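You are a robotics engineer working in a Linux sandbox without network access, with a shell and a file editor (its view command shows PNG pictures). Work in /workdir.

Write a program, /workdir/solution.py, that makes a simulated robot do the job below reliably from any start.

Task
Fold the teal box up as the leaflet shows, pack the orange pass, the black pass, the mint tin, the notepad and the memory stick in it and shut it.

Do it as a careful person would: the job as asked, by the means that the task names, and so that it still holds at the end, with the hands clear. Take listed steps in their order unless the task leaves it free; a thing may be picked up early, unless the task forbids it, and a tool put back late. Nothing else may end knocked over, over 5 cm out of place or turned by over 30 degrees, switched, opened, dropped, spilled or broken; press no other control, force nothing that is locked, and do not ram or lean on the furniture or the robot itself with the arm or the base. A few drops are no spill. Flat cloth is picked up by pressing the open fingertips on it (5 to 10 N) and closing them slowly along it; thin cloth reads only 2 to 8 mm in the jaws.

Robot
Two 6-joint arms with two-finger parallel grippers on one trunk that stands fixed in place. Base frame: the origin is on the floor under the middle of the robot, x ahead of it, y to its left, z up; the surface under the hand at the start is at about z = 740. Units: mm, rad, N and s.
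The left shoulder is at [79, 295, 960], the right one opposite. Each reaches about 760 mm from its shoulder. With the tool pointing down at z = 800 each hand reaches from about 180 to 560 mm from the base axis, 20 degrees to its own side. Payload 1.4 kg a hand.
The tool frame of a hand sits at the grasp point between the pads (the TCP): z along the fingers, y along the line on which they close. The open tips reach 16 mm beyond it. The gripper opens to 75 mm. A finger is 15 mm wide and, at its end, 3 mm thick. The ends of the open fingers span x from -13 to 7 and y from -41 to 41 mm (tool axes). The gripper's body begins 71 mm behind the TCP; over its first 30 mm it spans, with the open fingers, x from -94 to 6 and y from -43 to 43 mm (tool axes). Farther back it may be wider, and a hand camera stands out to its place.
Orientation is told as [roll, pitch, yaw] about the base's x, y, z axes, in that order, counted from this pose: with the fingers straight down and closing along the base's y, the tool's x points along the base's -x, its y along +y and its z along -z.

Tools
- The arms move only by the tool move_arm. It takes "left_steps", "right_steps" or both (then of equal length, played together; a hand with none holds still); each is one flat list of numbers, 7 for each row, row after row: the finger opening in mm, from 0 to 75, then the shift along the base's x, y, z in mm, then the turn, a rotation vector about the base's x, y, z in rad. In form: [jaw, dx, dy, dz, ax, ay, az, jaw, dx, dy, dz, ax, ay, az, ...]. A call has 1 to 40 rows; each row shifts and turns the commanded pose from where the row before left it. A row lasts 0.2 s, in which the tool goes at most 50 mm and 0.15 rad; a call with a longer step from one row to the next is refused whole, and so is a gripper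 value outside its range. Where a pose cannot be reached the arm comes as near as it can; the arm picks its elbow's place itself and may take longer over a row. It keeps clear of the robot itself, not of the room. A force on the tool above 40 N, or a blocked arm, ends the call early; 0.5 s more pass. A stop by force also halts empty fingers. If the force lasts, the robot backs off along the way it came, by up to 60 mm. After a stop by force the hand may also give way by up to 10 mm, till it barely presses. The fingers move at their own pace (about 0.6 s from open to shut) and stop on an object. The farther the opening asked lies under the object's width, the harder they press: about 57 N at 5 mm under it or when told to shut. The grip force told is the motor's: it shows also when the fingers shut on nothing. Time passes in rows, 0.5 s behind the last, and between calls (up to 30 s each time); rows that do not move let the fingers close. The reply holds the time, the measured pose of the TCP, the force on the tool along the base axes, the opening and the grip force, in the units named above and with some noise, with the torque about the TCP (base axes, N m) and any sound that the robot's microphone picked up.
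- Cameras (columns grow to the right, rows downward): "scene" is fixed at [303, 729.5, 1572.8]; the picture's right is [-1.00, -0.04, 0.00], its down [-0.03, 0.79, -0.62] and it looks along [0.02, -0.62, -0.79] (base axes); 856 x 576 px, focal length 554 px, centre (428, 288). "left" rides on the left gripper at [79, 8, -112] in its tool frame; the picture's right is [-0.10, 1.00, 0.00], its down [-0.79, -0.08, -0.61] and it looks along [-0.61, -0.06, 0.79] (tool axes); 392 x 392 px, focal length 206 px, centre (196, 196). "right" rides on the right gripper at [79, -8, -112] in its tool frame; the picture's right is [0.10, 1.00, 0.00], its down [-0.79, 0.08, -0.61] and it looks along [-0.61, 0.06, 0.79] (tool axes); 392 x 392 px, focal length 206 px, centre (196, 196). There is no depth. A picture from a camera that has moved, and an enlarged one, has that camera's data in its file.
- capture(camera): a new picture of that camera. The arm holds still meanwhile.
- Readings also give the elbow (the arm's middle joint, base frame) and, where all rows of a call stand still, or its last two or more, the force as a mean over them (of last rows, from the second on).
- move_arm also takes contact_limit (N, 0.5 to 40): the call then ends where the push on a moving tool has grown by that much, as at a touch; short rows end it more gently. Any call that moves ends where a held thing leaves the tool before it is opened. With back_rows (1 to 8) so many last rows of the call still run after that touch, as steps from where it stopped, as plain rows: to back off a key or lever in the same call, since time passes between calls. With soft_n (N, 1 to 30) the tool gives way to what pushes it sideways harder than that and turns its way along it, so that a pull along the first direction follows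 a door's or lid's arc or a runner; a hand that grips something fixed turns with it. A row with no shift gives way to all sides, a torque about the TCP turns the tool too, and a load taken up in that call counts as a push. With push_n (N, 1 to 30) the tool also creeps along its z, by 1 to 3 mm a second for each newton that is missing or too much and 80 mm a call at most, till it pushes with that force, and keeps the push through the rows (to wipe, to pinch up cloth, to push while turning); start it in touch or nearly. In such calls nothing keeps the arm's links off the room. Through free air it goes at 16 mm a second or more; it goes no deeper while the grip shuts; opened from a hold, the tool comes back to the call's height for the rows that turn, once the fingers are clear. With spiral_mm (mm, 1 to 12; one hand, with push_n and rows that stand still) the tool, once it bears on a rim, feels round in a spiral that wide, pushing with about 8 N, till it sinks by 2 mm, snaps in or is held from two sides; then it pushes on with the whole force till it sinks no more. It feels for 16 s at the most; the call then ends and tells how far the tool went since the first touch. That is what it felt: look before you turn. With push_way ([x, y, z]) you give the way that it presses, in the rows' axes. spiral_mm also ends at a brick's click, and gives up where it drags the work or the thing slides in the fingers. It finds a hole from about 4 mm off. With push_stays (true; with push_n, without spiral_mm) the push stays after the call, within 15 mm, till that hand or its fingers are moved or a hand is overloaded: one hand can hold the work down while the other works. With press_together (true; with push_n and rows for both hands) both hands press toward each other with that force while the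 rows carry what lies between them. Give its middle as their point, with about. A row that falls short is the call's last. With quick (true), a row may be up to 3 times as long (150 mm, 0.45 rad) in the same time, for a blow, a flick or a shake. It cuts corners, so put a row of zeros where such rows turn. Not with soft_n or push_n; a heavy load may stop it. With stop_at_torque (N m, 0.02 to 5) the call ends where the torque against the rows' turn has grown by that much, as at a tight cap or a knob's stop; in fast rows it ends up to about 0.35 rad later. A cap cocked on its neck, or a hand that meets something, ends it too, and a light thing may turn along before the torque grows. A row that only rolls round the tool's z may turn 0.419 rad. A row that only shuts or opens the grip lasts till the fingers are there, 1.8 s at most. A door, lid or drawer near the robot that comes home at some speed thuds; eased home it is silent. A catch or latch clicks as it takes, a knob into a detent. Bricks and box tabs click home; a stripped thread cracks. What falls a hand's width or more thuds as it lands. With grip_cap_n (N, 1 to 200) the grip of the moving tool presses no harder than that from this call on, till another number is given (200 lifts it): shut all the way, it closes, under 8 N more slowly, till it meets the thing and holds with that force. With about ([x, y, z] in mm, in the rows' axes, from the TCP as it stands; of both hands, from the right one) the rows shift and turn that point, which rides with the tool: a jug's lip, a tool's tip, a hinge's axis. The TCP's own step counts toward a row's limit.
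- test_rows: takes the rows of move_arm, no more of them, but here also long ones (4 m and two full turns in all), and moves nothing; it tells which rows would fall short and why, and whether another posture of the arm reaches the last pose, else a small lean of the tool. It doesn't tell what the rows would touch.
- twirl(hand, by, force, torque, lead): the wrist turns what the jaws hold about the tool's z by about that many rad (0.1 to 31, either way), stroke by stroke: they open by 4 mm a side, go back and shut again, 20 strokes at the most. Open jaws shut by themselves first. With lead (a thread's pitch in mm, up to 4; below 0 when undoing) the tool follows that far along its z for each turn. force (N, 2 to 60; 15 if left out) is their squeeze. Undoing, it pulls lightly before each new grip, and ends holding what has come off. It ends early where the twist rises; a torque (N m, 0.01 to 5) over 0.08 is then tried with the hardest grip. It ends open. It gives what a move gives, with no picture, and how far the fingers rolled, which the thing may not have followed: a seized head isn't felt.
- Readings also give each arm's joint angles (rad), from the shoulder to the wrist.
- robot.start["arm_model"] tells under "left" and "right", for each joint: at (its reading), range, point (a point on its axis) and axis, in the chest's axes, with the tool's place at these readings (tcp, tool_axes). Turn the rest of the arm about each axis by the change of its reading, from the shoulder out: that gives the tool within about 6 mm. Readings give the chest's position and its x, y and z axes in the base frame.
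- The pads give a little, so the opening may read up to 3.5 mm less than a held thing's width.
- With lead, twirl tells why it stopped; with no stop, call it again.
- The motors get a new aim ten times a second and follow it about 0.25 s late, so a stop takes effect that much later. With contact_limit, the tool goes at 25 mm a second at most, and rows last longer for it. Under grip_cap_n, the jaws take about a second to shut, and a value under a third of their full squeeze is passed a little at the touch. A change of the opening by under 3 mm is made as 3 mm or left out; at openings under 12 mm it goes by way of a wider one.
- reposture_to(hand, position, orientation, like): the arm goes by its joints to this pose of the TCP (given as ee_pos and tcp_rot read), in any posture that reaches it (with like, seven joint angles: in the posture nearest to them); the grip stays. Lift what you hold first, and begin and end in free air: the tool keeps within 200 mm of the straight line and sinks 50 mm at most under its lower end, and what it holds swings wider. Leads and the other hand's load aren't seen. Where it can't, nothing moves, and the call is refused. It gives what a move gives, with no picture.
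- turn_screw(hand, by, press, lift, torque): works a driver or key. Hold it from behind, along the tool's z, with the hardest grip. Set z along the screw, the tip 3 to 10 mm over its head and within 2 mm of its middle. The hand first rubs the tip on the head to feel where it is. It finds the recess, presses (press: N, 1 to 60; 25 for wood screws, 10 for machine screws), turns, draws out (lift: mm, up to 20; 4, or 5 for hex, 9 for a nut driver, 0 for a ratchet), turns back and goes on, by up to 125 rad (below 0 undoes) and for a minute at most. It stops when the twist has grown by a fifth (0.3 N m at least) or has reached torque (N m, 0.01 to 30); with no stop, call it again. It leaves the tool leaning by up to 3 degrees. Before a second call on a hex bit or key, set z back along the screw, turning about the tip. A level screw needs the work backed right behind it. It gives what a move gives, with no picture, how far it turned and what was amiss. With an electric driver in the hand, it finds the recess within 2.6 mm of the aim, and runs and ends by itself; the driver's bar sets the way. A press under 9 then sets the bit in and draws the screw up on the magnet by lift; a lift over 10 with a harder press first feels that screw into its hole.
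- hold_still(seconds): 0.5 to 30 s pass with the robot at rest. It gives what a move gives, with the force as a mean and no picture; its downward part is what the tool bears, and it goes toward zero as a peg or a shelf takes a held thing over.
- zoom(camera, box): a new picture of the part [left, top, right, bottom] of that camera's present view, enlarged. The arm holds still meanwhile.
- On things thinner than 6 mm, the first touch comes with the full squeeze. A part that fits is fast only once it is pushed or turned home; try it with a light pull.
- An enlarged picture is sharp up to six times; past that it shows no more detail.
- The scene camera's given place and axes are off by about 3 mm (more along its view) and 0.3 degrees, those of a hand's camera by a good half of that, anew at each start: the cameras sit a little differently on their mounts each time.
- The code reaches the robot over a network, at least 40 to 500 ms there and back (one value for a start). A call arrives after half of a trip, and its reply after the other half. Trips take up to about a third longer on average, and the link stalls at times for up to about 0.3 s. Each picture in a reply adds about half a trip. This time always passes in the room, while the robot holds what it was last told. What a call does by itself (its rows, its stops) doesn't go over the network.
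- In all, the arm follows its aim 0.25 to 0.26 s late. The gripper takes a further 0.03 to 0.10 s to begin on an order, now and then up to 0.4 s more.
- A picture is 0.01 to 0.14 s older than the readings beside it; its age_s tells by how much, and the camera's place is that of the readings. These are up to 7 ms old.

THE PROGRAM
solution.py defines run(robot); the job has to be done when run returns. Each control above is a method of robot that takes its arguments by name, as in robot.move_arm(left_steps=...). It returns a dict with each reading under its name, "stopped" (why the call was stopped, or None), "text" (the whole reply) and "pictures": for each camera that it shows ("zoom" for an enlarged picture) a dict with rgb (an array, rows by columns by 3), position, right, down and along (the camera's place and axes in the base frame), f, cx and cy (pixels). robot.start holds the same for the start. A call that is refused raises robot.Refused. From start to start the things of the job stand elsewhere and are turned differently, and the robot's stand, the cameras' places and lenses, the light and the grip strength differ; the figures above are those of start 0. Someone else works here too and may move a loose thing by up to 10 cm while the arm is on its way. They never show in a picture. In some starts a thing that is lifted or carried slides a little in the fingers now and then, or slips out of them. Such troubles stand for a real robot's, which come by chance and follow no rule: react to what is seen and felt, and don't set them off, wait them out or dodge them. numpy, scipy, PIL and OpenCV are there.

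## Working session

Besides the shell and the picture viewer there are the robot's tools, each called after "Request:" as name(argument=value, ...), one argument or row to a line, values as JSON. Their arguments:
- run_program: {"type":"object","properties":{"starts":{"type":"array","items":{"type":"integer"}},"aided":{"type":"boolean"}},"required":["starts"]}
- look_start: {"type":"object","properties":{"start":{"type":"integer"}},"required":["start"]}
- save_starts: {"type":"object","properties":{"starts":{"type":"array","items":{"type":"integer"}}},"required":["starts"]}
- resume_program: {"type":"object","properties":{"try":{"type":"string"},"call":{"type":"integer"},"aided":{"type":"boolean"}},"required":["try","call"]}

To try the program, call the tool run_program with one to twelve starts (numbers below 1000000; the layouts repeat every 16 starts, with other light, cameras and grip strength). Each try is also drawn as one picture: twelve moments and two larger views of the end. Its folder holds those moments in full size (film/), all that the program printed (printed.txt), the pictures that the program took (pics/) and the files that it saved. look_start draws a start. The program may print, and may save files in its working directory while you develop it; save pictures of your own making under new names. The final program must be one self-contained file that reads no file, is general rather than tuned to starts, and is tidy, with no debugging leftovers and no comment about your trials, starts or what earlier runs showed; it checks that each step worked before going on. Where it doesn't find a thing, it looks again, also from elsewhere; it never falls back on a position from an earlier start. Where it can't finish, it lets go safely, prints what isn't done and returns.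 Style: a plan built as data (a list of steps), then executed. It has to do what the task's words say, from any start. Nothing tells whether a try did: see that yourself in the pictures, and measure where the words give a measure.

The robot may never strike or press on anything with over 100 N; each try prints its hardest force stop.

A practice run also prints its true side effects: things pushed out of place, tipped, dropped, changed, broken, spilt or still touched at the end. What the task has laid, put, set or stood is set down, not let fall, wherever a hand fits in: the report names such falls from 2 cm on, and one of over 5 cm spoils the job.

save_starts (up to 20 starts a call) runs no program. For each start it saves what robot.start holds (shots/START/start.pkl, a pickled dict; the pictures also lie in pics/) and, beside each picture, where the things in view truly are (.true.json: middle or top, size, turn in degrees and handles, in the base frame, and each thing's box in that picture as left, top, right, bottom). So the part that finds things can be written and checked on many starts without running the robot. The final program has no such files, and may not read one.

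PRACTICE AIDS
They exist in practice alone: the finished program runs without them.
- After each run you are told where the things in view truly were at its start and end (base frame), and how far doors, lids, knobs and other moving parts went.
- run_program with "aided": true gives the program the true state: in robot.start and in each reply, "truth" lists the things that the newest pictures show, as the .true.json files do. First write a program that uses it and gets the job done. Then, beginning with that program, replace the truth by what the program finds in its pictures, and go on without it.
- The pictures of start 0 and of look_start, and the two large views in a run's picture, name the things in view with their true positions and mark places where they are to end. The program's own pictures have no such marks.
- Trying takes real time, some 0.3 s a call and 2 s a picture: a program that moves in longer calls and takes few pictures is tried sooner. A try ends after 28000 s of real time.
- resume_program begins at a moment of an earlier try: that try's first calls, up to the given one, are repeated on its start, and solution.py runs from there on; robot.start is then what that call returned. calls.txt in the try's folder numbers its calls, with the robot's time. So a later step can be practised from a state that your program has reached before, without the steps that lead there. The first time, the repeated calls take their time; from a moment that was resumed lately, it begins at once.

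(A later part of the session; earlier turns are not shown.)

```bash
cd /workdir/dev; cat room.py moves.py
```

```text
# ---------------------------------------------------------------- keeping clear

SIZES = {"orange pass": (64, 94, 15), "black pass": (64, 94, 15), "mint tin": (61, 47, 19), "notepad": (51, 38, 18),
         "memory stick": (70, 30, 18), "leaflet": (6, 440, 296)}
FINGER_BALLS = np.array([(x, z, r) for z, r, xs in ((13, 2.5, (-3, 3)), (3, 3, (-11, -4, 3)), (-10, 5, (-23, -10, 2)),
                         (-25, 8, (-36, -18, 0)), (-42, 11, (-55, -30, -4)), (-55, 14, (-88, -62, -35, -7))) for x in xs])
HAND_BALLS = np.array([(x, y, -74, 17) for x in (-81, -43, -5) for y in (-52, -18, 18, 52)]
                      + [(-44.5, 0, z, 32) for z in (-105, -140, -175)] + [(-85, 0, -100, 14)]
                      + [(x, 0, -125, 9) for x in (0, 25, 50)] + [(84, 0, -122, 24)])
FINGERS = 2 * len(FINGER_BALLS)
BALLS = np.array([(x, side * r, z) for side in (1, -1) for x, z, r in FINGER_BALLS] + list(HAND_BALLS[:, :3]))
OPENING = np.outer(np.sign(BALLS[:, 1]) * (np.arange(len(BALLS)) < FINGERS), (0, 0.5, 0))
RADII = np.r_[FINGER_BALLS[:, 2], FINGER_BALLS[:, 2], HAND_BALLS[:, 3], 38, 42, [36] * 5, 48]
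AMPLE = np.where(RADII < 10, 6.0, 14.0)
# The closed fingers' edges: x and half thickness at each z of the tool.
_Z = np.arange(16, -56, -2.0)
FINGER_EDGES = np.array([(x, side * np.interp(-z, (-16, 0, 15, 40, 55), (3, 6, 12, 22, 30)), z) for z in _Z for side in (-1, 1)
                         for x in (6.5, -np.interp(-z, (-16, 0, 20, 40, 55), (6, 18, 38, 60, 100)))])


def posture(arm, poses):
    """For true poses: the joint angles, how far they lie inside their ranges, and the elbow, wrist joint and wrist."""
    r = poses[..., :3, :3]
    wrist = poses[..., :3, 3] - r @ vec(44.1, 0, 166.3)
    d = wrist - vec(60, 300 * arm.side, 960) - arm.errors[6:9]
    bearing = np.arctan2(d[..., 1], d[..., 0])
    out = np.stack([np.cos(bearing), np.sin(bearing), 0 * bearing], -1)
    across = (np.cross((0, 0, 1), out)[..., None, :] @ r)[..., 0, :]
    pitch = np.arctan2((out * r[..., 2]).sum(-1), r[..., 2, 2]) % (2 * np.pi)
    x, z = np.hypot(d[..., 0], d[..., 1]) - 20 - 74 * np.sin(pitch), d[..., 2] - 74 * np.cos(pitch)
    fold = (x ** 2 + z ** 2 - 264 ** 2 - 252.2 ** 2) / (2 * 264 * 252.2)
    bend = np.arccos(np.clip(fold, -1, 1))
    upper = np.arctan2(x, z) - np.arctan2(252.2 * np.sin(bend), 264 + 252.2 * np.cos(bend))
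    q = np.stack([-arm.side * bearing, upper, bend + 0.24, pitch - upper - bend - 0.24,
                  np.pi / 2 + arm.side * np.arcsin(across[..., 2]), -arm.side * np.arctan2(across[..., 0], across[..., 1])], -1)
    low, high = arm.chain.range.T
    inside = np.minimum(q - arm.errors[:6] - low, high - q + arm.errors[:6]).min(-1)
    inside = np.minimum(inside, np.where(fold < 1, bend - 0.45, 0.55 - fold))
    along = lambda angle: out * np.sin(angle)[..., None] + vec(0, 0, 1) * np.cos(angle)[..., None]
    joint = wrist - 74 * along(pitch)
    return q, inside, (joint - 252.2 * along(upper + bend), joint, wrist, along(pitch + np.pi / 2))


def balls(arm, poses, jaws):
    """The middles of balls that fill the hand and the forearm, and how far the joints lie inside their ranges."""
    local = BALLS + np.asarray(jaws, float)[..., None, None] * OPENING
    hand = poses[..., None, :3, 3] + local @ np.swapaxes(poses[..., :3, :3], -1, -2)
    _, inside, (elbow, joint, wrist, normal) = posture(arm, poses)
    links = [wrist - 45 * normal] + [joint + (elbow - joint) * k / 6 for k in range(7)]
    return np.concatenate([hand, np.stack(links, -2)], -2), inside


def ordered(arm, poses, pushes, jaws):
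    """The balls where the controller takes the hand to be: it sees the command, which lies beyond a pushing hand."""
    q = posture(arm, poses)[0] - arm.errors[:6]
    return balls(arm, arm.chain.forward(q + arm.effort(q, pushes) / Arm.STIFFNESS)[0], jaws)


def apart(a, b):
    """The least gap between two hands' balls."""
    square = dot(a, a)[..., None] + dot(b, b)[..., None, :] - 2 * a @ np.swapaxes(b, -1, -2)
    return (np.sqrt(np.maximum(square, 0)) - RADII[:, None] - RADII).min((-1, -2))


def off_stand(centres):
    return np.hypot(np.maximum(centres[..., 0] - 140, 0), np.maximum(centres[..., 2] - 880, 0)) - 18 - RADII


def off_block(points, frame, size):
    """The distances of points from a block that stands on a frame."""
    local = put(inv(frame), points) - (0, 0, size[2] / 2)
    return np.linalg.norm(np.maximum(np.abs(local) - np.divide(size, 2), 0), axis=-1)


class Room:
    """What the hands have to keep clear of. A score of 1 is ample room; below 0 they touch."""

    def __init__(self, box):
        self.box = box
        self.edge = 0.0
        self.things = {}

    def box_score(self, centres, box, touched=()):
        """For each pose of a hand; touched names what its fingers are meant to meet."""
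        gaps = box.distances(centres) - RADII[:, None]
        gaps[..., :len(BALLS) if "palm" in touched else FINGERS, [name in touched for name in NAMES]] = np.inf
        return (gaps.min(-1) / AMPLE).min(-1)

    def score(self, centres, inside, touched=()):
        """The same for all but the box."""
        x, y, z = np.moveaxis(centres, -1, 0)
        shoulder = np.hypot(np.hypot(x - 60, np.abs(y) - 300), np.maximum(np.abs(z - 950) - 50, 0)) - 55
        terms = [off_stand(centres) / 25, (shoulder - RADII) / 45, np.where(RADII < 6 * bool(touched), 1, (z - TABLE - RADII) / AMPLE)]
        terms += [(off_block(centres, frame, SIZES[name]) - RADII) / AMPLE for name, frame in self.things.items() if name not in touched]
        self.terms = [inside / 0.3] + [t.min(-1) for t in terms] # DEV
        return np.minimum(np.min(terms, (0, -1)), inside / 0.3)

# ---------------------------------------------------------------- choosing and making moves

class Trouble(Exception):
    """A step can't go on as planned."""


class Stroke:
    """One way for a hand to do something, as named lists of points. Each point's box is in the frame it was planned in."""

    def __init__(self, jaw, touched, dislike, how, **parts):
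        self.jaw, self.touched, self.dislike, self.how, self.parts = jaw, touched, dislike, how, parts
        self.__dict__.update(parts)
        self.points = sum(parts.values(), [])
        self.poses = np.array([point.pose for point in self.points])
        self.pushes = np.array([point.push for point in self.points])
        self.jaws = np.array([point.jaw or jaw for point in self.points])

    def placed(self, hand, move):
        """The stroke as one hand makes it after all has been moved."""
        s, r = copy.copy(self), move[:3, :3]
        s.hand, s.move, s.poses, s.pushes = hand, move, move @ self.poses, self.pushes @ r.T
        return s

    def aim(self, move):
        """Sets the points where they are to be made."""
        self.__dict__.update({part: [point.placed(move) for point in points] for part, points in self.parts.items()})


def touching(box, name, r, tip, way):
    """The pose in which the closed fingers, slid back along way from the place tip, just touch a panel."""
    edges = FINGER_EDGES @ r.T
    origin = tip - r[:, 2] * 16
    origin[2] = tip[2] - edges[:, 2].min()
    panel = inv(box.poses[name])
    d = panel[:3, :3] @ way
    t = (BOUNDS[NAMES.index(name)][:, None] - put(panel, origin + edges)) / np.where(np.abs(d) < 1e-6, 1e-6, d)
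    enter, leave = t.min(0).max(1), t.max(0).min(1)
    return pose(origin + way * (leave[enter < leave].max() if (enter < leave).any() else 0), r)


class Hands:
    """Picks among ways to do a thing the one with the most room, and takes the hands there."""

    def __init__(self, body, room):
        self.body, self.room, self.arm = body, room, body.arm

    def rate(self, hand, strokes, move, keep):
        """The best strokes that leave a hand room, each with its balls and its score."""
        arm, rated = self.arm[hand], []
        starts = np.cumsum([0] + [len(s.points) for s in strokes[:-1]])
        reach = np.minimum.reduceat(posture(arm, move @ np.concatenate([s.poses for s in strokes]))[1], starts) / 0.3
        hopes = np.where(reach > 0, np.minimum(reach, 1) - [s.dislike for s in strokes], -np.inf)
        for k in np.argsort(-hopes, kind="stable"):
            if hopes[k] <= (rated[keep - 1].score if len(rated) >= keep else -np.inf):
                break
            s = strokes[k].placed(hand, move)
            s.balls, inside = balls(arm, s.poses, s.jaws)
            pressed = (s.poses[:, 0, :3] @ TIP + s.poses[:, 0, 3])[s.pushes[:, 2] < -8]
            s.room = min(1, *self.room.score(s.balls, inside, s.touched), *(pressed - self.room.edge) / 10)
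            if s.room > 0:
                s.ordered, inside = ordered(arm, s.poses, s.pushes, s.jaws)
                s.room = min(s.room, inside.min() / 0.1, off_stand(s.ordered).min() / 12)
            if s.room > 0:
                s.room = min(s.room, *[self.room.box_score(c, p.box, s.touched) for c, p in zip(put(inv(move), s.balls), s.points)])
            if s.room > 0:
                s.score = s.room - s.dislike
                rated = sorted(rated + [s], key=lambda s: -s.score)
        return rated[:keep]

    def best(self, works, holds, move, hands=HANDS):
        """The score of the best stroke, or pair of strokes for the two hands, and the strokes."""
        best = (-1.0, ())
        for hand in hands:
            rated = self.rate(hand, works, move, 30 if holds else 1)
            others = self.rate(HANDS[hand == "left"], holds, move, 100) if holds and rated else []
            for work in rated:
                if not holds:
                    best = max(best, (work.score, (work,)), key=lambda b: b[0])
                for hold in others:
                    dislike, pressing = work.dislike + hold.dislike, len(hold.come)
                    room = min(work.room, hold.room)
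                    for a, b, least, ample in ((work.balls, hold.balls, 0, 40), (work.ordered, hold.ordered, 20, 20)):
                        if room > max(best[0] + dislike, 0):
                            room = min(room, (apart(a, b[pressing]).min() - least) / ample)
                    if room > max(best[0] + dislike, 0):
                        best = (room - dislike, (work, hold))
        return best

    def route(self, hand, start, goal, jaw, other):
        """The best way from one pose to another, past the other hand's balls, and its score."""
        arm = self.arm[hand]
        ends = posture(arm, np.array([start, goal]))[0]
        count = int(max(np.abs(ends[1] - ends[0]).max() / 0.12, np.linalg.norm(gap(start, goal)[:3]) / 30)) + 1
        t = np.linspace(0, 1, count + 1)
        line = np.array([pose(arm.errors[6:9]) @ arm.chain.forward(ends[0] + k * (ends[1] - ends[0]))[0] for k in t])
        line[0], line[-1] = start, goal
        best = (-np.inf, None)
        for k, (back, aside, up) in enumerate(DETOURS):
            path = line.copy()
            path[:, :3, 3] += np.minimum(1.3 * np.sin(np.pi * t), 1)[:, None] * vec(-back, aside * arm.side, up)
            centres, inside = balls(arm, path, jaw)
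            room = np.minimum(self.room.score(centres, inside), [apart(c, other) / 40 for c in centres])
            wanted = min(1, room[0], room[-1])
            best = max(best, (room.min() - 0.03 * k, list(path[1:])), key=lambda b: b[0])
            if room.min() > wanted - 0.1:
                break
        return best

    def arrive(self, goals, jaws=None):
        """Takes the hands to these poses, one after the other, by way of their resting places where that is safer."""
        jaws = {hand: arm.jaw for hand, arm in self.arm.items()} | (jaws or {})
        direct = list(goals.items())
        plans = [direct, direct[::-1]] + [[(hand, PARK[hand])] + order for order in (direct, direct[::-1]) for hand in goals]
        best = (-np.inf, None)
        for plan in plans[::len(goals) % 2 + 1]:
            where, legs = {hand: arm.goal for hand, arm in self.arm.items()}, []
            for hand, goal in plan:
                other = HANDS[hand == "left"]
                blocking = balls(self.arm[other], where[other], max(jaws[other], self.arm[other].jaw))[0]
                legs.append((*self.route(hand, where[hand], goal, max(jaws[hand], self.arm[hand].jaw), blocking), hand))
                where[hand] = goal
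            best = max(best, (min(leg[0] for leg in legs) - 0.05 * len(legs), legs), key=lambda b: b[0])
            if best[0] > 0.5:
                break
        if best[0] < 0.3: say("route", round(best[0], 2))
        for _, path, hand in best[1]:
            self.arm[hand].trim = np.zeros(6)
            self.follow(hand, [Point(step, pace=48, jaw=jaws[hand]) for step in path], grip_cap_n=200)

    def alone(self, work):
        """Takes one hand to the start of its stroke and the other out of the way."""
        other = HANDS[work.hand == "left"]
        away = {other: PARK[other]} if np.linalg.norm(gap(self.arm[other].goal, PARK[other])[:3]) > 30 else {}
        self.arrive(away | {work.hand: work.poses[0]}, {work.hand: work.jaw})

    @staticmethod
    def must(stopped):
        if stopped:
            raise Trouble(f"the arm was stopped ({stopped})")

    def follow(self, hand, points, **options):
        self.must(self.body.go(hand, *points, **options))

    def lag(self, hand):
        arm = self.arm[hand]
        return put(arm.goal, TIP) - put(arm.now(), TIP)

    def trace(self, hand, point, within=np.inf):
        """Goes to a point, and makes up for what the fingertips fell short along its way."""
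        for _ in range(5):
            self.follow(hand, [point])
            short = self.lag(hand) @ point.way
            if np.isfinite(within) and short < within:
                break
            self.arm[hand].trim[:3] += point.way * np.clip(0.8 * short, -5, 8)
            if short < within:
                break
        return short

    def retreat(self):
        """Takes the pushes off and lifts both hands clear, after a step went wrong."""
        for hand, arm in sorted(self.arm.items(), key=lambda item: -item[1].push[2]):
            arm.trim = np.zeros(6)
            still = Point(arm.goal, jaw=min(arm.width + 16, 75) if arm.width > 1 else arm.jaw)
            self.body.go(hand, *[still] * 4, still.hover(110))
        for hand in HANDS:
            self.body.anchor(hand)

    def relax(self, hand, points):
        self.arm[hand].trim = np.zeros(6)
        self.follow(hand, points)


DETOURS = [(0, 0, 0), (0, 0, 50), (40, 0, 100), (0, 90, 40), (40, 90, 110), (60, 0, 170), (50, 180, 90), (80, 120, 190)]
```

```bash
cd /workdir/dev; cat ways.py eyes.py
```

```text
# ---------------------------------------------------------------- ways to work on the box

FRONT = ("front wall", "wall top", "inner wall")
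PALM = vec(-98, 0, -62)


def leaning(crease, yaw, out, along):
    """The tool turned by yaw in a level crease's axes, its fingers swung outward and along the crease (degrees)."""
    return crease[:3, :3] @ rot((0, -np.radians(out), 0)) @ rot((np.radians(along), 0, 0)) @ tool(yaw)


def standing(point, r):
    """The pose in which the closed fingers stand on a point."""
    return at(point + UP * (16 * r[2, 2] - (FINGER_EDGES @ r[2]).min()), r)


def tiptoe(point, r):
    """The pose in which the lowest edge of the closed fingers stands on a point."""
    heights = FINGER_EDGES @ r[2]
    return at(point, r, np.average(FINGER_EDGES, 0, np.exp(2 * (heights.min() - heights))))


def pressing(points, touched, dislike, how, height=72, jaw=0):
    """The stroke that lands at the first point, presses through all, and lifts off."""
    first, last = points[0], points[-1]
    return Stroke(jaw, touched, dislike, how, come=[first.hover(height), first.clear(9 * UP), first.clear(FREE, 3)], press=points,
                  leave=[last.clear(FREE, 8), last.clear(9 * UP), last.hover(height)])


def floor_holds(before, after, press=14, spots=grid((-77, -26, 26, 77), (-62, -20, 20, 62))):
    """Ways to hold the box down by its floor."""
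    leans = [(0, 0)] + grid((18, 34), range(0, 360, 45))
    return [pressing([Point(standing(vec(x, y, TABLE + CARD), tool(yaw, *lean)), -press * UP, 8, state) for state in (before, after)],
                     ["floor"], lean[0] / 400, (x, y, yaw, *lean)) for (x, y), yaw, lean in grid(spots, range(0, 360, 45), leans)]


def top_holds(state):
    """Ways to hold the box down by the top of its front wall, leaning out of the lid's way."""
    crease = state.creases["front wall"]
    return [pressing([Point(tiptoe(put(crease, (-3.6, along, 55.5)), leaning(crease, yaw, -lean, tilt)), -15 * UP, 8, state)],
                     FRONT, abs(tilt) / 100, (yaw, lean, tilt, along), 100)
            for yaw, lean, tilt, along in grid((-90, 90), (32, 45), (-18, 0, 18), (-45, 0, 45))]


def wall_holds(box, name):
    """Ways to hold a side between the jaws."""
    strokes = []
    for how in grid((-90, 90), (-32, -16, 0, 16, 32), (-70, -50, 50, 70)):
        yaw, tilt, along = how
        grip = Point(at(put(box.poses[name], (26, along, 0)), leaning(box.creases[name], yaw, box.angles[name] - 90, tilt)), box=box, pace=10)
        strokes.append(Stroke(26, [name], abs(tilt) / 400, how, come=[grip.hover(80), grip], press=[grip._replace(jaw=1, push=-6 * UP)],
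                              leave=[grip, grip.hover(80)]))
    return strokes


def slide_ways(box, goal):
    """Ways to slide the box to another frame with the open fingers pressed on a flat panel."""
    spots = [("floor", x, y) for x, y in grid((-40, 0, 40), (-35, 0, 35))]
    spots += [("back wall", 0, 115)] * bool(box.angles["back wall"] < 4)
    states = [box] + [Box(step, box.angles) for step in between(box.frame, goal, 40, 0.2, 2)]
    strokes = []
    for (name, x, y), yaw, lean in grid(spots, range(0, 360, 30), (-30, -15, 0, 15, 30)):
        poses = [state.frame @ standing(vec(x, y, CARD), tool(yaw, lean, yaw)) for state in states]
        ways = [FREE] + [unit(gap(a, b)[:3]) for a, b in zip(poses, poses[1:])]
        points = [Point(p, -16 * UP + 6 * way, 8, state, way) for p, way, state in zip(poses, ways, states)]
        strokes.append(pressing(points, [name, "floor", "lid"], abs(lean) / 200 + np.hypot(x, y - 70) / 500, (x, y, yaw, lean), jaw=70))
    return strokes, None


class Straddle:
    """Open fingers over a short panel: one stands on its parent, back from the crease, the other moves the panel."""

    def __init__(self, box, name, yaw, lean, along):
        self.box, self.name, self.yaw, self.lean, self.along = box, name, yaw, lean, along
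        self.names = FRONT[1:] if name == "wall top" else (name,)
        self.length = sum(LENGTH[name] for name in self.names)
        self.angle = max(sum(box.angles[name] for name in self.names), 0)
        self.span = self.length * np.cos(np.radians(self.angle))

    def point(self, back, swing, width, angle=None, press=22.0, thrust=0.0, squeeze=0.0, rock=0.0):
        crease = self.box.creases[self.name]
        r = leaning(crease, self.yaw, swing, self.lean + rock)
        heel = vec(-np.clip(20 * r[2, 0] * np.cos(np.radians(swing)), -6, 6), -np.sign(r[:, 1] @ crease[:3, 0]) * (width / 2 + 3), 16)
        state = self.box if angle is None else self.box.folded(dict.fromkeys(self.names, angle / len(self.names)))
        return Point(at(put(crease, (-back - 3, self.along, CARD / 2)), r, heel), -press * UP - thrust * crease[:3, 0], 8,
                     state, FREE, width - squeeze)

    def land(self, back, width):
        first = self.point(back, -3.5, width)
        return [first.clear(8 * UP), first.clear(FREE, 3), first]

    def pry(self, back, width):
        """Lifts the panel by the grip of one pad on its edge."""
        return [self.point(back, swing, width, self.angle + swing + 6, thrust=3, squeeze=7) for swing in np.linspace(-3, 29, 7)]

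    def rocking(self, back, width):
        """Lets the gripped edge walk up the pad."""
        return [self.point(back, -2, width, thrust=2, squeeze=10, rock=rock) for rock in (4, 8, 8, 0, -8, -8, 0, 8, 8, 0, -8, -8, 0, 0)]

    def over(self, back, angle):
        """The point at which the moving finger has pushed the panel past upright to an angle."""
        a = np.radians(angle)
        arc = np.degrees(np.arctan2(0.65 * back * np.sin(a) - CARD * np.cos(a), back + 0.65 * back * np.cos(a)))
        swing = min(angle - 90, 30, arc if angle > 130 else 90)
        width = (CARD / 2 * (1 + np.cos(a)) + back * np.sin(a)) / np.sin(a - np.radians(swing))
        return self.point(back, swing, width, angle, squeeze=2)

    def release(self, back, swing, width, jaw):
        opening = [self.point(back, swing, w, press=16) for w in np.linspace(width, jaw, int(max(jaw - width, 0)) // 9 + 2)[1:]]
        return opening + opening[-1:] + [opening[-1].clear(FREE, 8), opening[-1].clear(8 * UP)]


def fold_ways(box, name, peak):
    """Ways to fold a short panel with one hand."""
    strokes, flat = [], box.folded(dict.fromkeys(FRONT[1:] if name == "wall top" else [name], 0))
    for how in grid((-90, 90), (-20, -12, 0, 12, 20), (-15, 0, 15) if name == "wall top" else (-40, -20, 0, 20, 40)):
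        fingers = Straddle(flat, name, *how)
        jaw, back = min(fingers.length + 22, 75), min(9, 63 - fingers.length)
        land = fingers.land(back, jaw)
        bend = [fingers.pry(back, jaw - 13)[-1], fingers.over(12, 120)] + [fingers.over(44, 125), fingers.over(44, peak)] * (peak > 120)
        straight = np.array([y for x, y in PANELS[fingers.names[-1]][3] if x == LENGTH[fingers.names[-1]]])
        if straight.min() + 10 < fingers.along < straight.max() - 10:
            strokes.append(Stroke(jaw, [PANELS[name][0], *fingers.names], abs(fingers.lean) / 40 + abs(fingers.along) / 1000, how,
                                  come=[land[0].hover(), land[0], land[2]], bend=bend, leave=[fingers.point(12, 5, 75, 70).hover(80)]))
    return strokes, None


def pushing(box, name, peak, r, spot, count=8):
    """The points at which the closed fingers push a panel round, at a spot of it."""
    points = []
    for angle in np.r_[np.linspace(box.angles[name], peak - 8, count), peak]:
        state = box.folded({name: angle})
        way = state.poses[name][:3, 2]
        force = moment(box, name, angle) / spot[0] + ("side" in name) * np.interp(angle, (135, 150), (0, 11))
        points.append(Point(touching(state, name, r, put(state.poses[name], (*spot, 0)), -way), force * way, 6, state, way))
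    return points


def push_ways(box, name, peak):
    """Ways to push an ear or a raised side round, and to hold against it."""
    if "ear" in name:
        box = box.folded({PANELS[name][0]: 85})
        holds = wall_holds(box, PANELS[name][0])
        options = [(tool(yaw, *lean), (40, np.sign(box.poses[name][2, 1]) * 4), lean[0] / 150, (yaw, *lean))
                   for yaw, lean in grid(range(0, 360, 45), [(0, 0)] + grid((18, 28), range(0, 360, 45)))]
    else:
        holds = floor_holds(box, box.folded({name: peak}))
        options = [(leaning(box.creases[name], yaw, -lean, tilt), (40, along), abs(tilt) / 150 + abs(lean - 10) / 150, (yaw, lean, tilt, along))
                   for yaw, lean, tilt, along in grid((-120, -90, -60, 60, 90, 120), (-10, 0, 10, 20), (-18, 0, 18), (-45, 0, 45))]
    strokes = []
    for r, spot, dislike, how in options:
        push = pushing(box, name, peak, r, spot)
        after = sprung(box, push[-1].box)
        back = [point.clear(FREE, 10) for point in pushing(after.folded({name: after.angles[name] - 10}), name, peak, r, spot, 3)[2::-1]]
        first, last = (point.clear(-14 * unit(point.way * (1, 1, 0))) for point in (push[0], back[-1]))
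        strokes.append(Stroke(0, [name], dislike, how, come=[first.hover(85), first], push=push, leave=back + [last, last.hover(85)]))
    return strokes, holds


def raise_front_ways(box):
    """Ways to lean a fingertip on the bend of the front wall's top and carry the wall upright by it."""
    crease, strokes = box.creases["front wall"], []
    start = max(box.angles["front wall"], 0)
    for how in grid((-90, 90), (-18, 0, 18), (-25, 0, 25)):
        yaw, tilt, along = how
        r, lift = leaning(crease, yaw, -30, tilt), []
        for angle in np.r_[start, np.arange(start, 62, 10)]:
            state = box.folded({"front wall": angle})
            plate = state.poses["front wall"]
            spot = put(state.poses["inner wall"], (0, along, 0)) + 4 * plate[:3, 0] - 2.5 * UP
            spot[2] = max(spot[2], TABLE + 0.5)
            force = plate[:3, :3] @ (-9, 0, min(angle / 3, 4)) if lift else -9 * plate[:3, 0] - 2 * UP
            lift.append(Point(standing(spot, r), force, 7, state, plate[:3, 2]))
        push = pushing(box.folded({"front wall": 70}), "front wall", 91, r, (44, along), 3)
        first, last = lift[0].clear(22 * crease[:3, 0]), push[0].clear(40 * crease[:3, 0])._replace(box=sprung(box, push[-1].box))
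        strokes.append(Stroke(0, FRONT, abs(tilt) / 100, how, come=[first.hover(), first.clear(8 * UP), first.clear(FREE, 3)],
                              push=lift + push, leave=[push[0].clear(FREE), last, last.clear(30 * crease[:3, 0] + 70 * UP)]))
    return strokes, floor_holds(box, push[-1].box)


def roll_ways(box):
    """Ways to roll the inner wall over the ears with one finger while the other backs the front wall, and to press it home."""
    crease, strokes = box.creases["front wall"], []
    outward = crease[:3, 0]
    front, bend = box.angles["front wall"], box.angles["wall top"] + box.angles["inner wall"]
    # the front wall's angle, the bend of its top, the spot on the inner wall, the tool's lean, the other finger's gap
    steps = [(front, bend, 22, 25, 70), ((front + 80) / 2, (bend + 80) / 2, 22, 25, 70), (80, 80, 22, 25, 70), (80, 100, 22, 25, 45),
             (87, 100, 22, 22, 4), (89, 118, 28, 15, 2), (90, 135, 33, 8, 2), (90, 148, 40, 2, 1), (90, 153, 46, 0, 0)]
    done = box.folded(dict.fromkeys(FRONT, 90))
    for yaw in (-90, 90):
        side, roll = np.sign(leaning(crease, yaw, 0, 0)[:, 0] @ crease[:3, 1]), []
        for front, bend, spot, lean, slack in steps:
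            state = box.folded({"front wall": front, "wall top": bend / 2, "inner wall": bend / 2})
            r = leaning(crease, yaw, -lean, 0)
            normal = state.poses["inner wall"][:3, 2]
            tip = put(state.poses["inner wall"], (spot, side * 45, -CARD / 2))
            width = np.clip(((crease[:3, 3] - tip) @ outward + CARD / 2 + slack) / np.cos(np.radians(lean)), 9, 75)
            heel = vec(-np.clip(20 * r[2, 0], -6, 6), -np.sign(r[:, 1] @ outward) * (width / 2 + 3 * np.clip((110 - bend) / 40, 0, 1)), 16)
            roll.append(Point(at(tip, r, heel), 5 * (bend > 80) * (normal if slack > 10 else normal * UP), 5, state, normal, width))
        astride = [Point(at(put(crease, (-3.4, side * 45, height)), leaning(crease, yaw, 0, side * tilt)), FREE, pace, done, FREE, jaw)
                   for tilt, height, pace, jaw in ((0, 10, 3, 6.5), (0, 14, 6, 13), (10, 18, 6, 13), (21, 23, 6, 13), (21, 18, 6, 9.6), (21, 24, 6, 24))]
        first = roll[0].clear(14 * outward)
        strokes.append(Stroke(75, (*FRONT, "left front ear", "right front ear", "palm"), 0, (yaw,), come=[first.hover(125), first], roll=roll,
                              pinch=astride[:1], tilt=astride[1:4], seat=astride[4:5], leave=[astride[5], astride[5].hover(95)]))
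    return strokes, floor_holds(box, done)


def raise_back_ways(box):
    """Ways to take the lid by a wing and draw it up, and the back wall with it."""
    crease, strokes = box.creases["back wall"], []
    for wing, last in grid(("left lid wing", "right lid wing"), (0, 12, 24)):
        def point(back, lid, pull):
            state = box.folded({"back wall": back, "lid": lid})
            r = leaning(crease, 180, np.interp(back + lid, (0, 80), (-15, last)), 0)
            spot = put(state.poses[wing], (30, 8 if "left" in wing else -8, 0))
            return Point(at(spot, r, (0, 0, 6)), state.poses["lid"][:3, :3] @ (pull, 0, pull), 8, state, FREE, 1)
        first, end = point(box.angles["back wall"], box.angles["lid"], 0)._replace(jaw=28), point(22, 0, 0)._replace(jaw=28)
        lift = [point(back, 0, pull) for back, pull in ((15, 2), (30, 2), (45, 2), (58, 2), (40, 0), (22, 0))]
        strokes.append(Stroke(28, [wing], (24 - last) / 150, (wing == "left lid wing", last), come=[first.clear(-60 * first.pose[:3, 2]), first],
                              lift=lift, leave=[end, end.clear(-70 * end.pose[:3, 2])]))
    return strokes, floor_holds(box, lift[3].box, 20, grid((-60, 0, 60), (-35, 0)))


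def lid_point(box, r, along, back, lid, down):
    """The point at which the closed fingers hold the lid in a state, their tips some way under its end."""
    state = box.folded({"back wall": back, "lid": lid})
    plate = state.poses["lid"]
    normal = plate[:3, 2]
    if back + lid < 90:
        tip, way = put(plate, (LENGTH["lid"], along, 0)) - down * UP, state.frame[:3, 1]
    else:
        tip, way = put(plate, (LENGTH["lid"] - down, along, 0)), -normal
    return Point(touching(state, "lid", r, tip, way), normal, 10, state, normal)


def shut_ways(box):
    """Ways to push the back wall up and the lid over with the closed fingers."""
    crease, strokes = box.creases["back wall"], []
    # the back wall's angle, the lid's, and how far from the lid's end the fingertips are
    steps = [(box.angles["back wall"], box.angles["lid"], 22), (30, 0, 26), (50, 7, 32), (70, 10, 38), (88, 12, 42), (90, 28, 42), (90, 43, 44), (90, 58, 48)]
    for how in grid((-90, 90), (32, 40), (-18, 0, 18), (-40, 0, 40)):
        yaw, lean, tilt, along = how
        r = leaning(crease, yaw, -lean, tilt)
        swing = [lid_point(box, r, along, *step) for step in steps]
        shut = [lid_point(box, r, along, 90, lid, 48)._replace(pace=4) for lid in (71, 76, 80, 86, 91)]
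        first = swing[0].clear(20 * crease[:3, 0])
        strokes.append(Stroke(0, ["lid", "lid flap"], abs(tilt) / 100 + (lean - 32) / 100, how,
                              come=[first.clear(30 * crease[:3, 0] + 90 * UP), first], swing=swing, shut=shut[:2]))
    return strokes, top_holds(swing[-1].box)

# ---------------------------------------------------------------- seeing the box in any state

def edge_marks(spacing=6.0):
    """Points on the panels' edges: the panel, the point and the outward normal in its axes, and whether the edge is cut."""
    flat, marks = Box(np.eye(4)), []
    for k, (name, (parent, _, _, outline)) in enumerate(PANELS.items()):
        children = [j for j, panel in enumerate(PANELS.values()) if panel[0] == name]
        corners = np.c_[outline, np.zeros(len(outline))]
        for a, b in zip(corners, np.roll(corners, -1, 0)):
            length, out = np.linalg.norm(b - a), np.cross(UP, unit(b - a))
            for p in a + np.outer(np.linspace(4, length - 4, int(length / spacing)), unit(b - a)):
                shared = (flat.distances(put(flat.poses[name], p))[children] < 0.1).any()
                on_tab = name == "inner wall" and p[0] > 50 and 38 < abs(p[1]) < 79
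                if length > 8 and not shared and not on_tab:
                    marks.append((k, p, out, parent is None or p[0] > 0.01))
    return [np.array(column) for column in zip(*marks)]


def lineage(name):
    return [name] + lineage(PANELS[name][0]) if name else []


MARK_PANEL, MARK_POINT, MARK_OUT, MARK_CUT = edge_marks()
CARRIES = np.array([[crease in lineage(name) for crease in NAMES[1:]] for name in NAMES])
CORNERS = np.array([np.resize([(x, y, z) for x, y in panel[3] for z in (-1, 1)], (16, 3)) for panel in PANELS.values()])


def silhouette(box, view, camera, scale=1):
    mask = np.zeros(view.teal[::scale, ::scale].shape, np.uint8)
    corners = put(inv(camera), CORNERS @ np.swapaxes(box.stack[:, :3, :3], 1, 2) + box.stack[:, None, :3, 3])
    px = (view.project(corners, np.eye(4)) * 16 / scale).astype(np.int32)
    for polygon in px[corners[..., 2].min(1) > 5]:
        cv2.fillConvexPoly(mask, cv2.convexHull(polygon), 1, shift=4)
    return mask


def in_sight(box, points, own, eye):
    """Whether the eye sees each point past all panels but its own."""
    local = np.einsum("npj,pjk->npk", np.r_[points, [eye]][:, None] - box.stack[:, :3, 3], box.stack[:, :3, :3])
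    start, way = local[:-1], local[-1] - local[:-1]
    t = -start[..., 2] / np.where(np.abs(way[..., 2]) < 1e-6, 1e-6, way[..., 2])
    hit = start[..., :2] + t[..., None] * way[..., :2]
    blocked = (t > 0) & (t < 1) & ((hit > BOUNDS[:, 0, :2]) & (hit < BOUNDS[:, 1, :2])).all(-1)
    blocked[np.arange(len(points)), own] = False
    return ~blocked.any(1)


class Edges:
    """The box's edge marks as one camera sees them."""

    def __init__(self, box, view, camera):
        r = box.stack[MARK_PANEL, :3, :3]
        self.box, self.view, self.camera = box, view, camera
        self.points = np.einsum("njk,nk->nj", r, MARK_POINT) + box.stack[MARK_PANEL, :3, 3]
        self.out, self.normal = np.einsum("njk,nk->nj", r, MARK_OUT), r[..., 2]
        self.ray = unit(camera[:3, 3] - self.points)
        self.px = view.project(self.points, camera)
        self.seen = view.inside(self.px, 5) & (sample(view.hidden, self.px) < 0.1)
        rims = np.flatnonzero(self.seen & MARK_CUT & (self.points[:, 2] > TABLE + 9) & (dot(self.out, self.ray) > 0.45))
        self.rims = rims[in_sight(box, self.points[rims], MARK_PANEL[rims], camera[:3, 3])]

    def match(self, reach):
        """Finds the outline and the brown rims near where they should be: marks, points, pixels, normals, marks looked for."""
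        view, along = self.view, np.cross(self.normal, self.out)
        tangent = view.project(self.points + along, self.camera) - self.px
        n = unit(tangent[:, ::-1] * (1, -1))
        across = unit(np.cross(along, self.ray))
        size = dot(view.project(self.points + across, self.camera) - self.px, n)
        mask = silhouette(self.box, view, self.camera)
        behind, before = (sample(mask, self.px + side * n * (3 + 2 * np.abs(size))[:, None]) for side in (-1, 1))
        side = np.where(behind > before, 1, -1)
        n, across = n * side[:, None], across * (side * np.sign(size))[:, None]
        outline = np.flatnonzero(self.seen & (np.abs(behind - before) > 0.9) & (~MARK_CUT | (dot(across, self.out) > 0.1))
                                 & (sample(mask, self.px + n * (1.5 + 1.2 * np.abs(size))[:, None]) < 0.5))
        rims = self.rims[(behind * before)[self.rims] > 0.9]
        face = np.where(MARK_CUT[:, None], self.normal * np.sign(dot(self.normal, self.ray))[:, None], across)
        reach = round(max(2.5, reach * np.median(np.r_[np.abs(size[outline]), 1])))
        i, ends = teal_ends(view, self.px[outline] + n[outline] * np.abs(size[outline, None]), n[outline], reach)
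        j, lines = brown_lines(view, self.px[rims], n[rims], tangent[rims], reach)
        marks = np.r_[outline[i], rims[j]]
        points = np.r_[(self.points + face * CARD / 2)[outline[i]], self.points[rims[j]]]
        return marks, points, np.r_[ends, lines], n[marks], np.r_[outline, rims]


def teal_ends(view, px, n, reach):
    """Where the teal gives way to something lighter along each normal: which were found, and their pixels."""
    steps = np.arange(-reach - 4, reach + 4.01, 0.5)
    lines = px[:, None] + steps[:, None] * n[:, None]
    tint, teal, warmth, shown = (sliding_window_view(values, 17, 1) for values in (
        sample(view.tint, lines), sample(view.teal, lines) > 0.5, sample(view.warmth, lines), view.inside(lines) & (sample(view.hidden, lines) < 0.5)))
    ends = teal[..., 3:9].all(-1) & ~teal[..., 9:].any(-1) & shown.all(-1) & (warmth[..., 12:].mean(-1) > 0.36)
    found = np.flatnonzero(ends.any(1))
    k = np.where(ends, np.abs(steps[8:-8]), np.inf)[found].argmin(1)
    high, low = tint[found, k, 1:5].mean(1, keepdims=True), tint[found, k, 14:].mean(1, keepdims=True).clip(0)
    share = np.clip((tint[found, k, 3:14] - low) / np.maximum(high - low, 1), 0, 1).sum(1)
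    return found, px[found] + n[found] * (steps[k + 3] - 0.25 + 0.5 * share)[:, None]


def brown_lines(view, px, n, tangent, reach):
    """Where a brown line on teal crosses each normal: which were found, and their pixels."""
    steps = np.arange(-reach - 3, reach + 3.01, 0.5)
    lines = px[:, None] + steps[:, None] * n[:, None]
    ridge = sliding_window_view(np.mean([sample(view.ridge, lines + mm * tangent[:, None]) for mm in (-3, -1, 1, 3)], 0), 13, 1)
    k = (ridge[..., 3:10].mean(-1) * (1 - 0.3 * np.abs(steps[6:-6]) / reach)).argmax(1)
    ridge = ridge[np.arange(len(k)), k]
    found = np.flatnonzero((ridge[:, 4:9].max(1) > 0.08) & (k > 0) & (k < len(steps) - 13))
    middle = (ridge[found] ** 2 @ np.arange(13) / 2) / (ridge[found] ** 2).sum(1)
    return found, px[found] + n[found] * (steps[k[found]] + middle)[:, None]


def prepare(view, arms):
    """Marks in a picture where the arms may be, and what speaks for and against the box."""
    for centres in arms:
        local = put(inv(view.pose), centres)
        for part in PARTS:
            part = [k for k in part if local[k, 2] > 20]
            if part:
                cloud = local[part, None] + (RADII[part] + 4 + local[part, 2] / 80)[:, None, None] * SPIKES
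                cv2.fillConvexPoly(view.hidden, cv2.convexHull(view.project(cloud.reshape(-1, 3), np.eye(4)).astype(np.int32)), 1)
    kernel = cv2.getStructuringElement(cv2.MORPH_ELLIPSE, (11, 11))
    solid = cv2.morphologyEx(view.teal, cv2.MORPH_CLOSE, kernel)
    view.ridge = cv2.morphologyEx(view.warmth, cv2.MORPH_TOPHAT, kernel) * solid
    view.near_ridge = cv2.GaussianBlur(cv2.dilate(np.clip(view.ridge / 0.12 - 0.4, 0, 1), np.ones((5, 5))), (0, 0), 2)
    view.vote = (solid - (1 - solid) * (1 - view.hidden) * np.clip(view.red / 50 - 0.4, 0, 1))[::2, ::2].copy()


SPIKES = unit(np.array([p for p in grid(*[(-1, 0, 1)] * 3) if any(p)], float))
_F = len(FINGER_BALLS)
PARTS = [range(_F), range(_F, FINGERS), range(FINGERS, FINGERS + 12), range(FINGERS + 12, FINGERS + 16), range(FINGERS + 16, FINGERS + 20),
         range(FINGERS + 20, FINGERS + 22), range(FINGERS + 21, FINGERS + 28)]


def likeness(box, views):
    """How well a state of the box explains the pictures (about mm2 of card)."""
    total = 0.0
    for view in views:
        edges = Edges(box, view, view.pose)
        total += (view.vote * silhouette(box, view, view.pose, 2)).sum() * view.grain
        total += 40 * (sample(view.near_ridge, edges.px[edges.rims]) - 0.3).sum()
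    return total


def varied(box, change):
    """The box with its place, its yaw and its angles changed (mm and degrees)."""
    frame = flat_pose(*(box.frame[:2, 3] + change[:2]), yaw_of(box.frame) + np.radians(change[2]))
    return Box(frame, {name: box.angles[name] + d for name, d in zip(NAMES[1:], change[3:])})


def search(box, views, ranges):
    """The state near a given one that looks most like the pictures, trying some angles over their whole ranges."""
    for view in views:
        view.grain = (2 * np.linalg.norm(view.pose[:3, 3] - box.frame[:3, 3]) / view.f) ** 2
    best = (likeness(box, views), box)
    better = lambda states: max([best] + [(likeness(state, views), state) for state in states], key=lambda b: b[0])
    for step in (10, 4, 2):
        for _ in range(20):
            last, best = best, better(varied(best[1], side * step * way) for way in np.eye(3, 17) * [[1], [1], [0.3]] for side in (-1, 1))
            if best is last:
                break
        for names, (low, high) in ranges.items():
            names = np.atleast_1d(names)
            best = better(best[1].folded(dict.fromkeys(names, angle / len(names))) for angle in np.arange(low, high + 1, 3 + step / 2))
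    return best[1]


def fit(start, expected, spread, views):
    """Fits the box, and small errors of the cameras, to the edges. Returns the box, its spreads, the cameras, and the marks sought and found."""
    loose = np.concatenate([spread, *[view.spread for view in views]])
    x = np.zeros(len(loose))
    x[:17] = np.r_[start.frame[:2, 3] - expected.frame[:2, 3], np.degrees(wrap(yaw_of(start.frame) - yaw_of(expected.frame))),
                   [start.angles[name] - expected.angles[name] for name in NAMES[1:]]]
    for reach in (12, 8, 5, 4, 3):
        box = varied(expected, x[:17])
        creases = np.array([box.creases[name] for name in NAMES[1:]])
        rows, offs, found, sought = [], [], [], []
        for k, view in enumerate(views):
            own = slice(17 + 6 * k, 23 + 6 * k)
            camera = pose(x[own][:3]) @ turn(view.pivot, x[own][3:], 1) @ view.pose
            marks, points, px, n, wanted = Edges(box, view, camera).match(reach)
            local = put(inv(camera), points)
            pull = np.c_[n, -dot(n, local[:, :2]) / local[:, 2]] * view.f / local[:, 2:] @ camera[:3, :3].T
            row = np.zeros((len(marks), len(x)))
            row[:, :3] = np.c_[pull[:, :2], np.radians(np.cross(points - box.frame[:3, 3], pull)[:, 2])]
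            row[:, 3:17] = np.radians(dot(np.cross(points[:, None] - creases[:, :3, 3], creases[:, :3, 1]), pull[:, None])) * CARRIES[MARK_PANEL[marks]]
            row[:, own] = -np.c_[pull, np.cross(points - view.pivot, pull)]
            noise = np.hypot(0.5, 0.5 * view.f / local[:, 2])
            rows.append(row / noise[:, None])
            offs.append(dot(px - view.project(points, camera), n) / noise)
            found.append(marks)
            sought.append(wanted)
        rows, offs, found, sought = map(np.concatenate, (rows, offs, found, sought))
        step = np.zeros(len(x))
        for _ in range(4):
            weights = 0.25 / (1 + ((offs - rows @ step) / (reach - 1)) ** 2) ** 2
            covariance = np.linalg.inv(rows.T * weights @ rows + np.diag(loose ** -2.0))
            step = covariance @ (rows.T @ (weights * offs) - x / loose ** 2)
        x += step
    good = np.abs(offs - rows @ step) < 2
    count = lambda marks: np.bincount(MARK_PANEL[marks], minlength=len(NAMES))
    return varied(expected, x[:17]), np.sqrt(np.diag(covariance))[:17], x[17:].reshape(-1, 6), count(sought), count(found[good])
```

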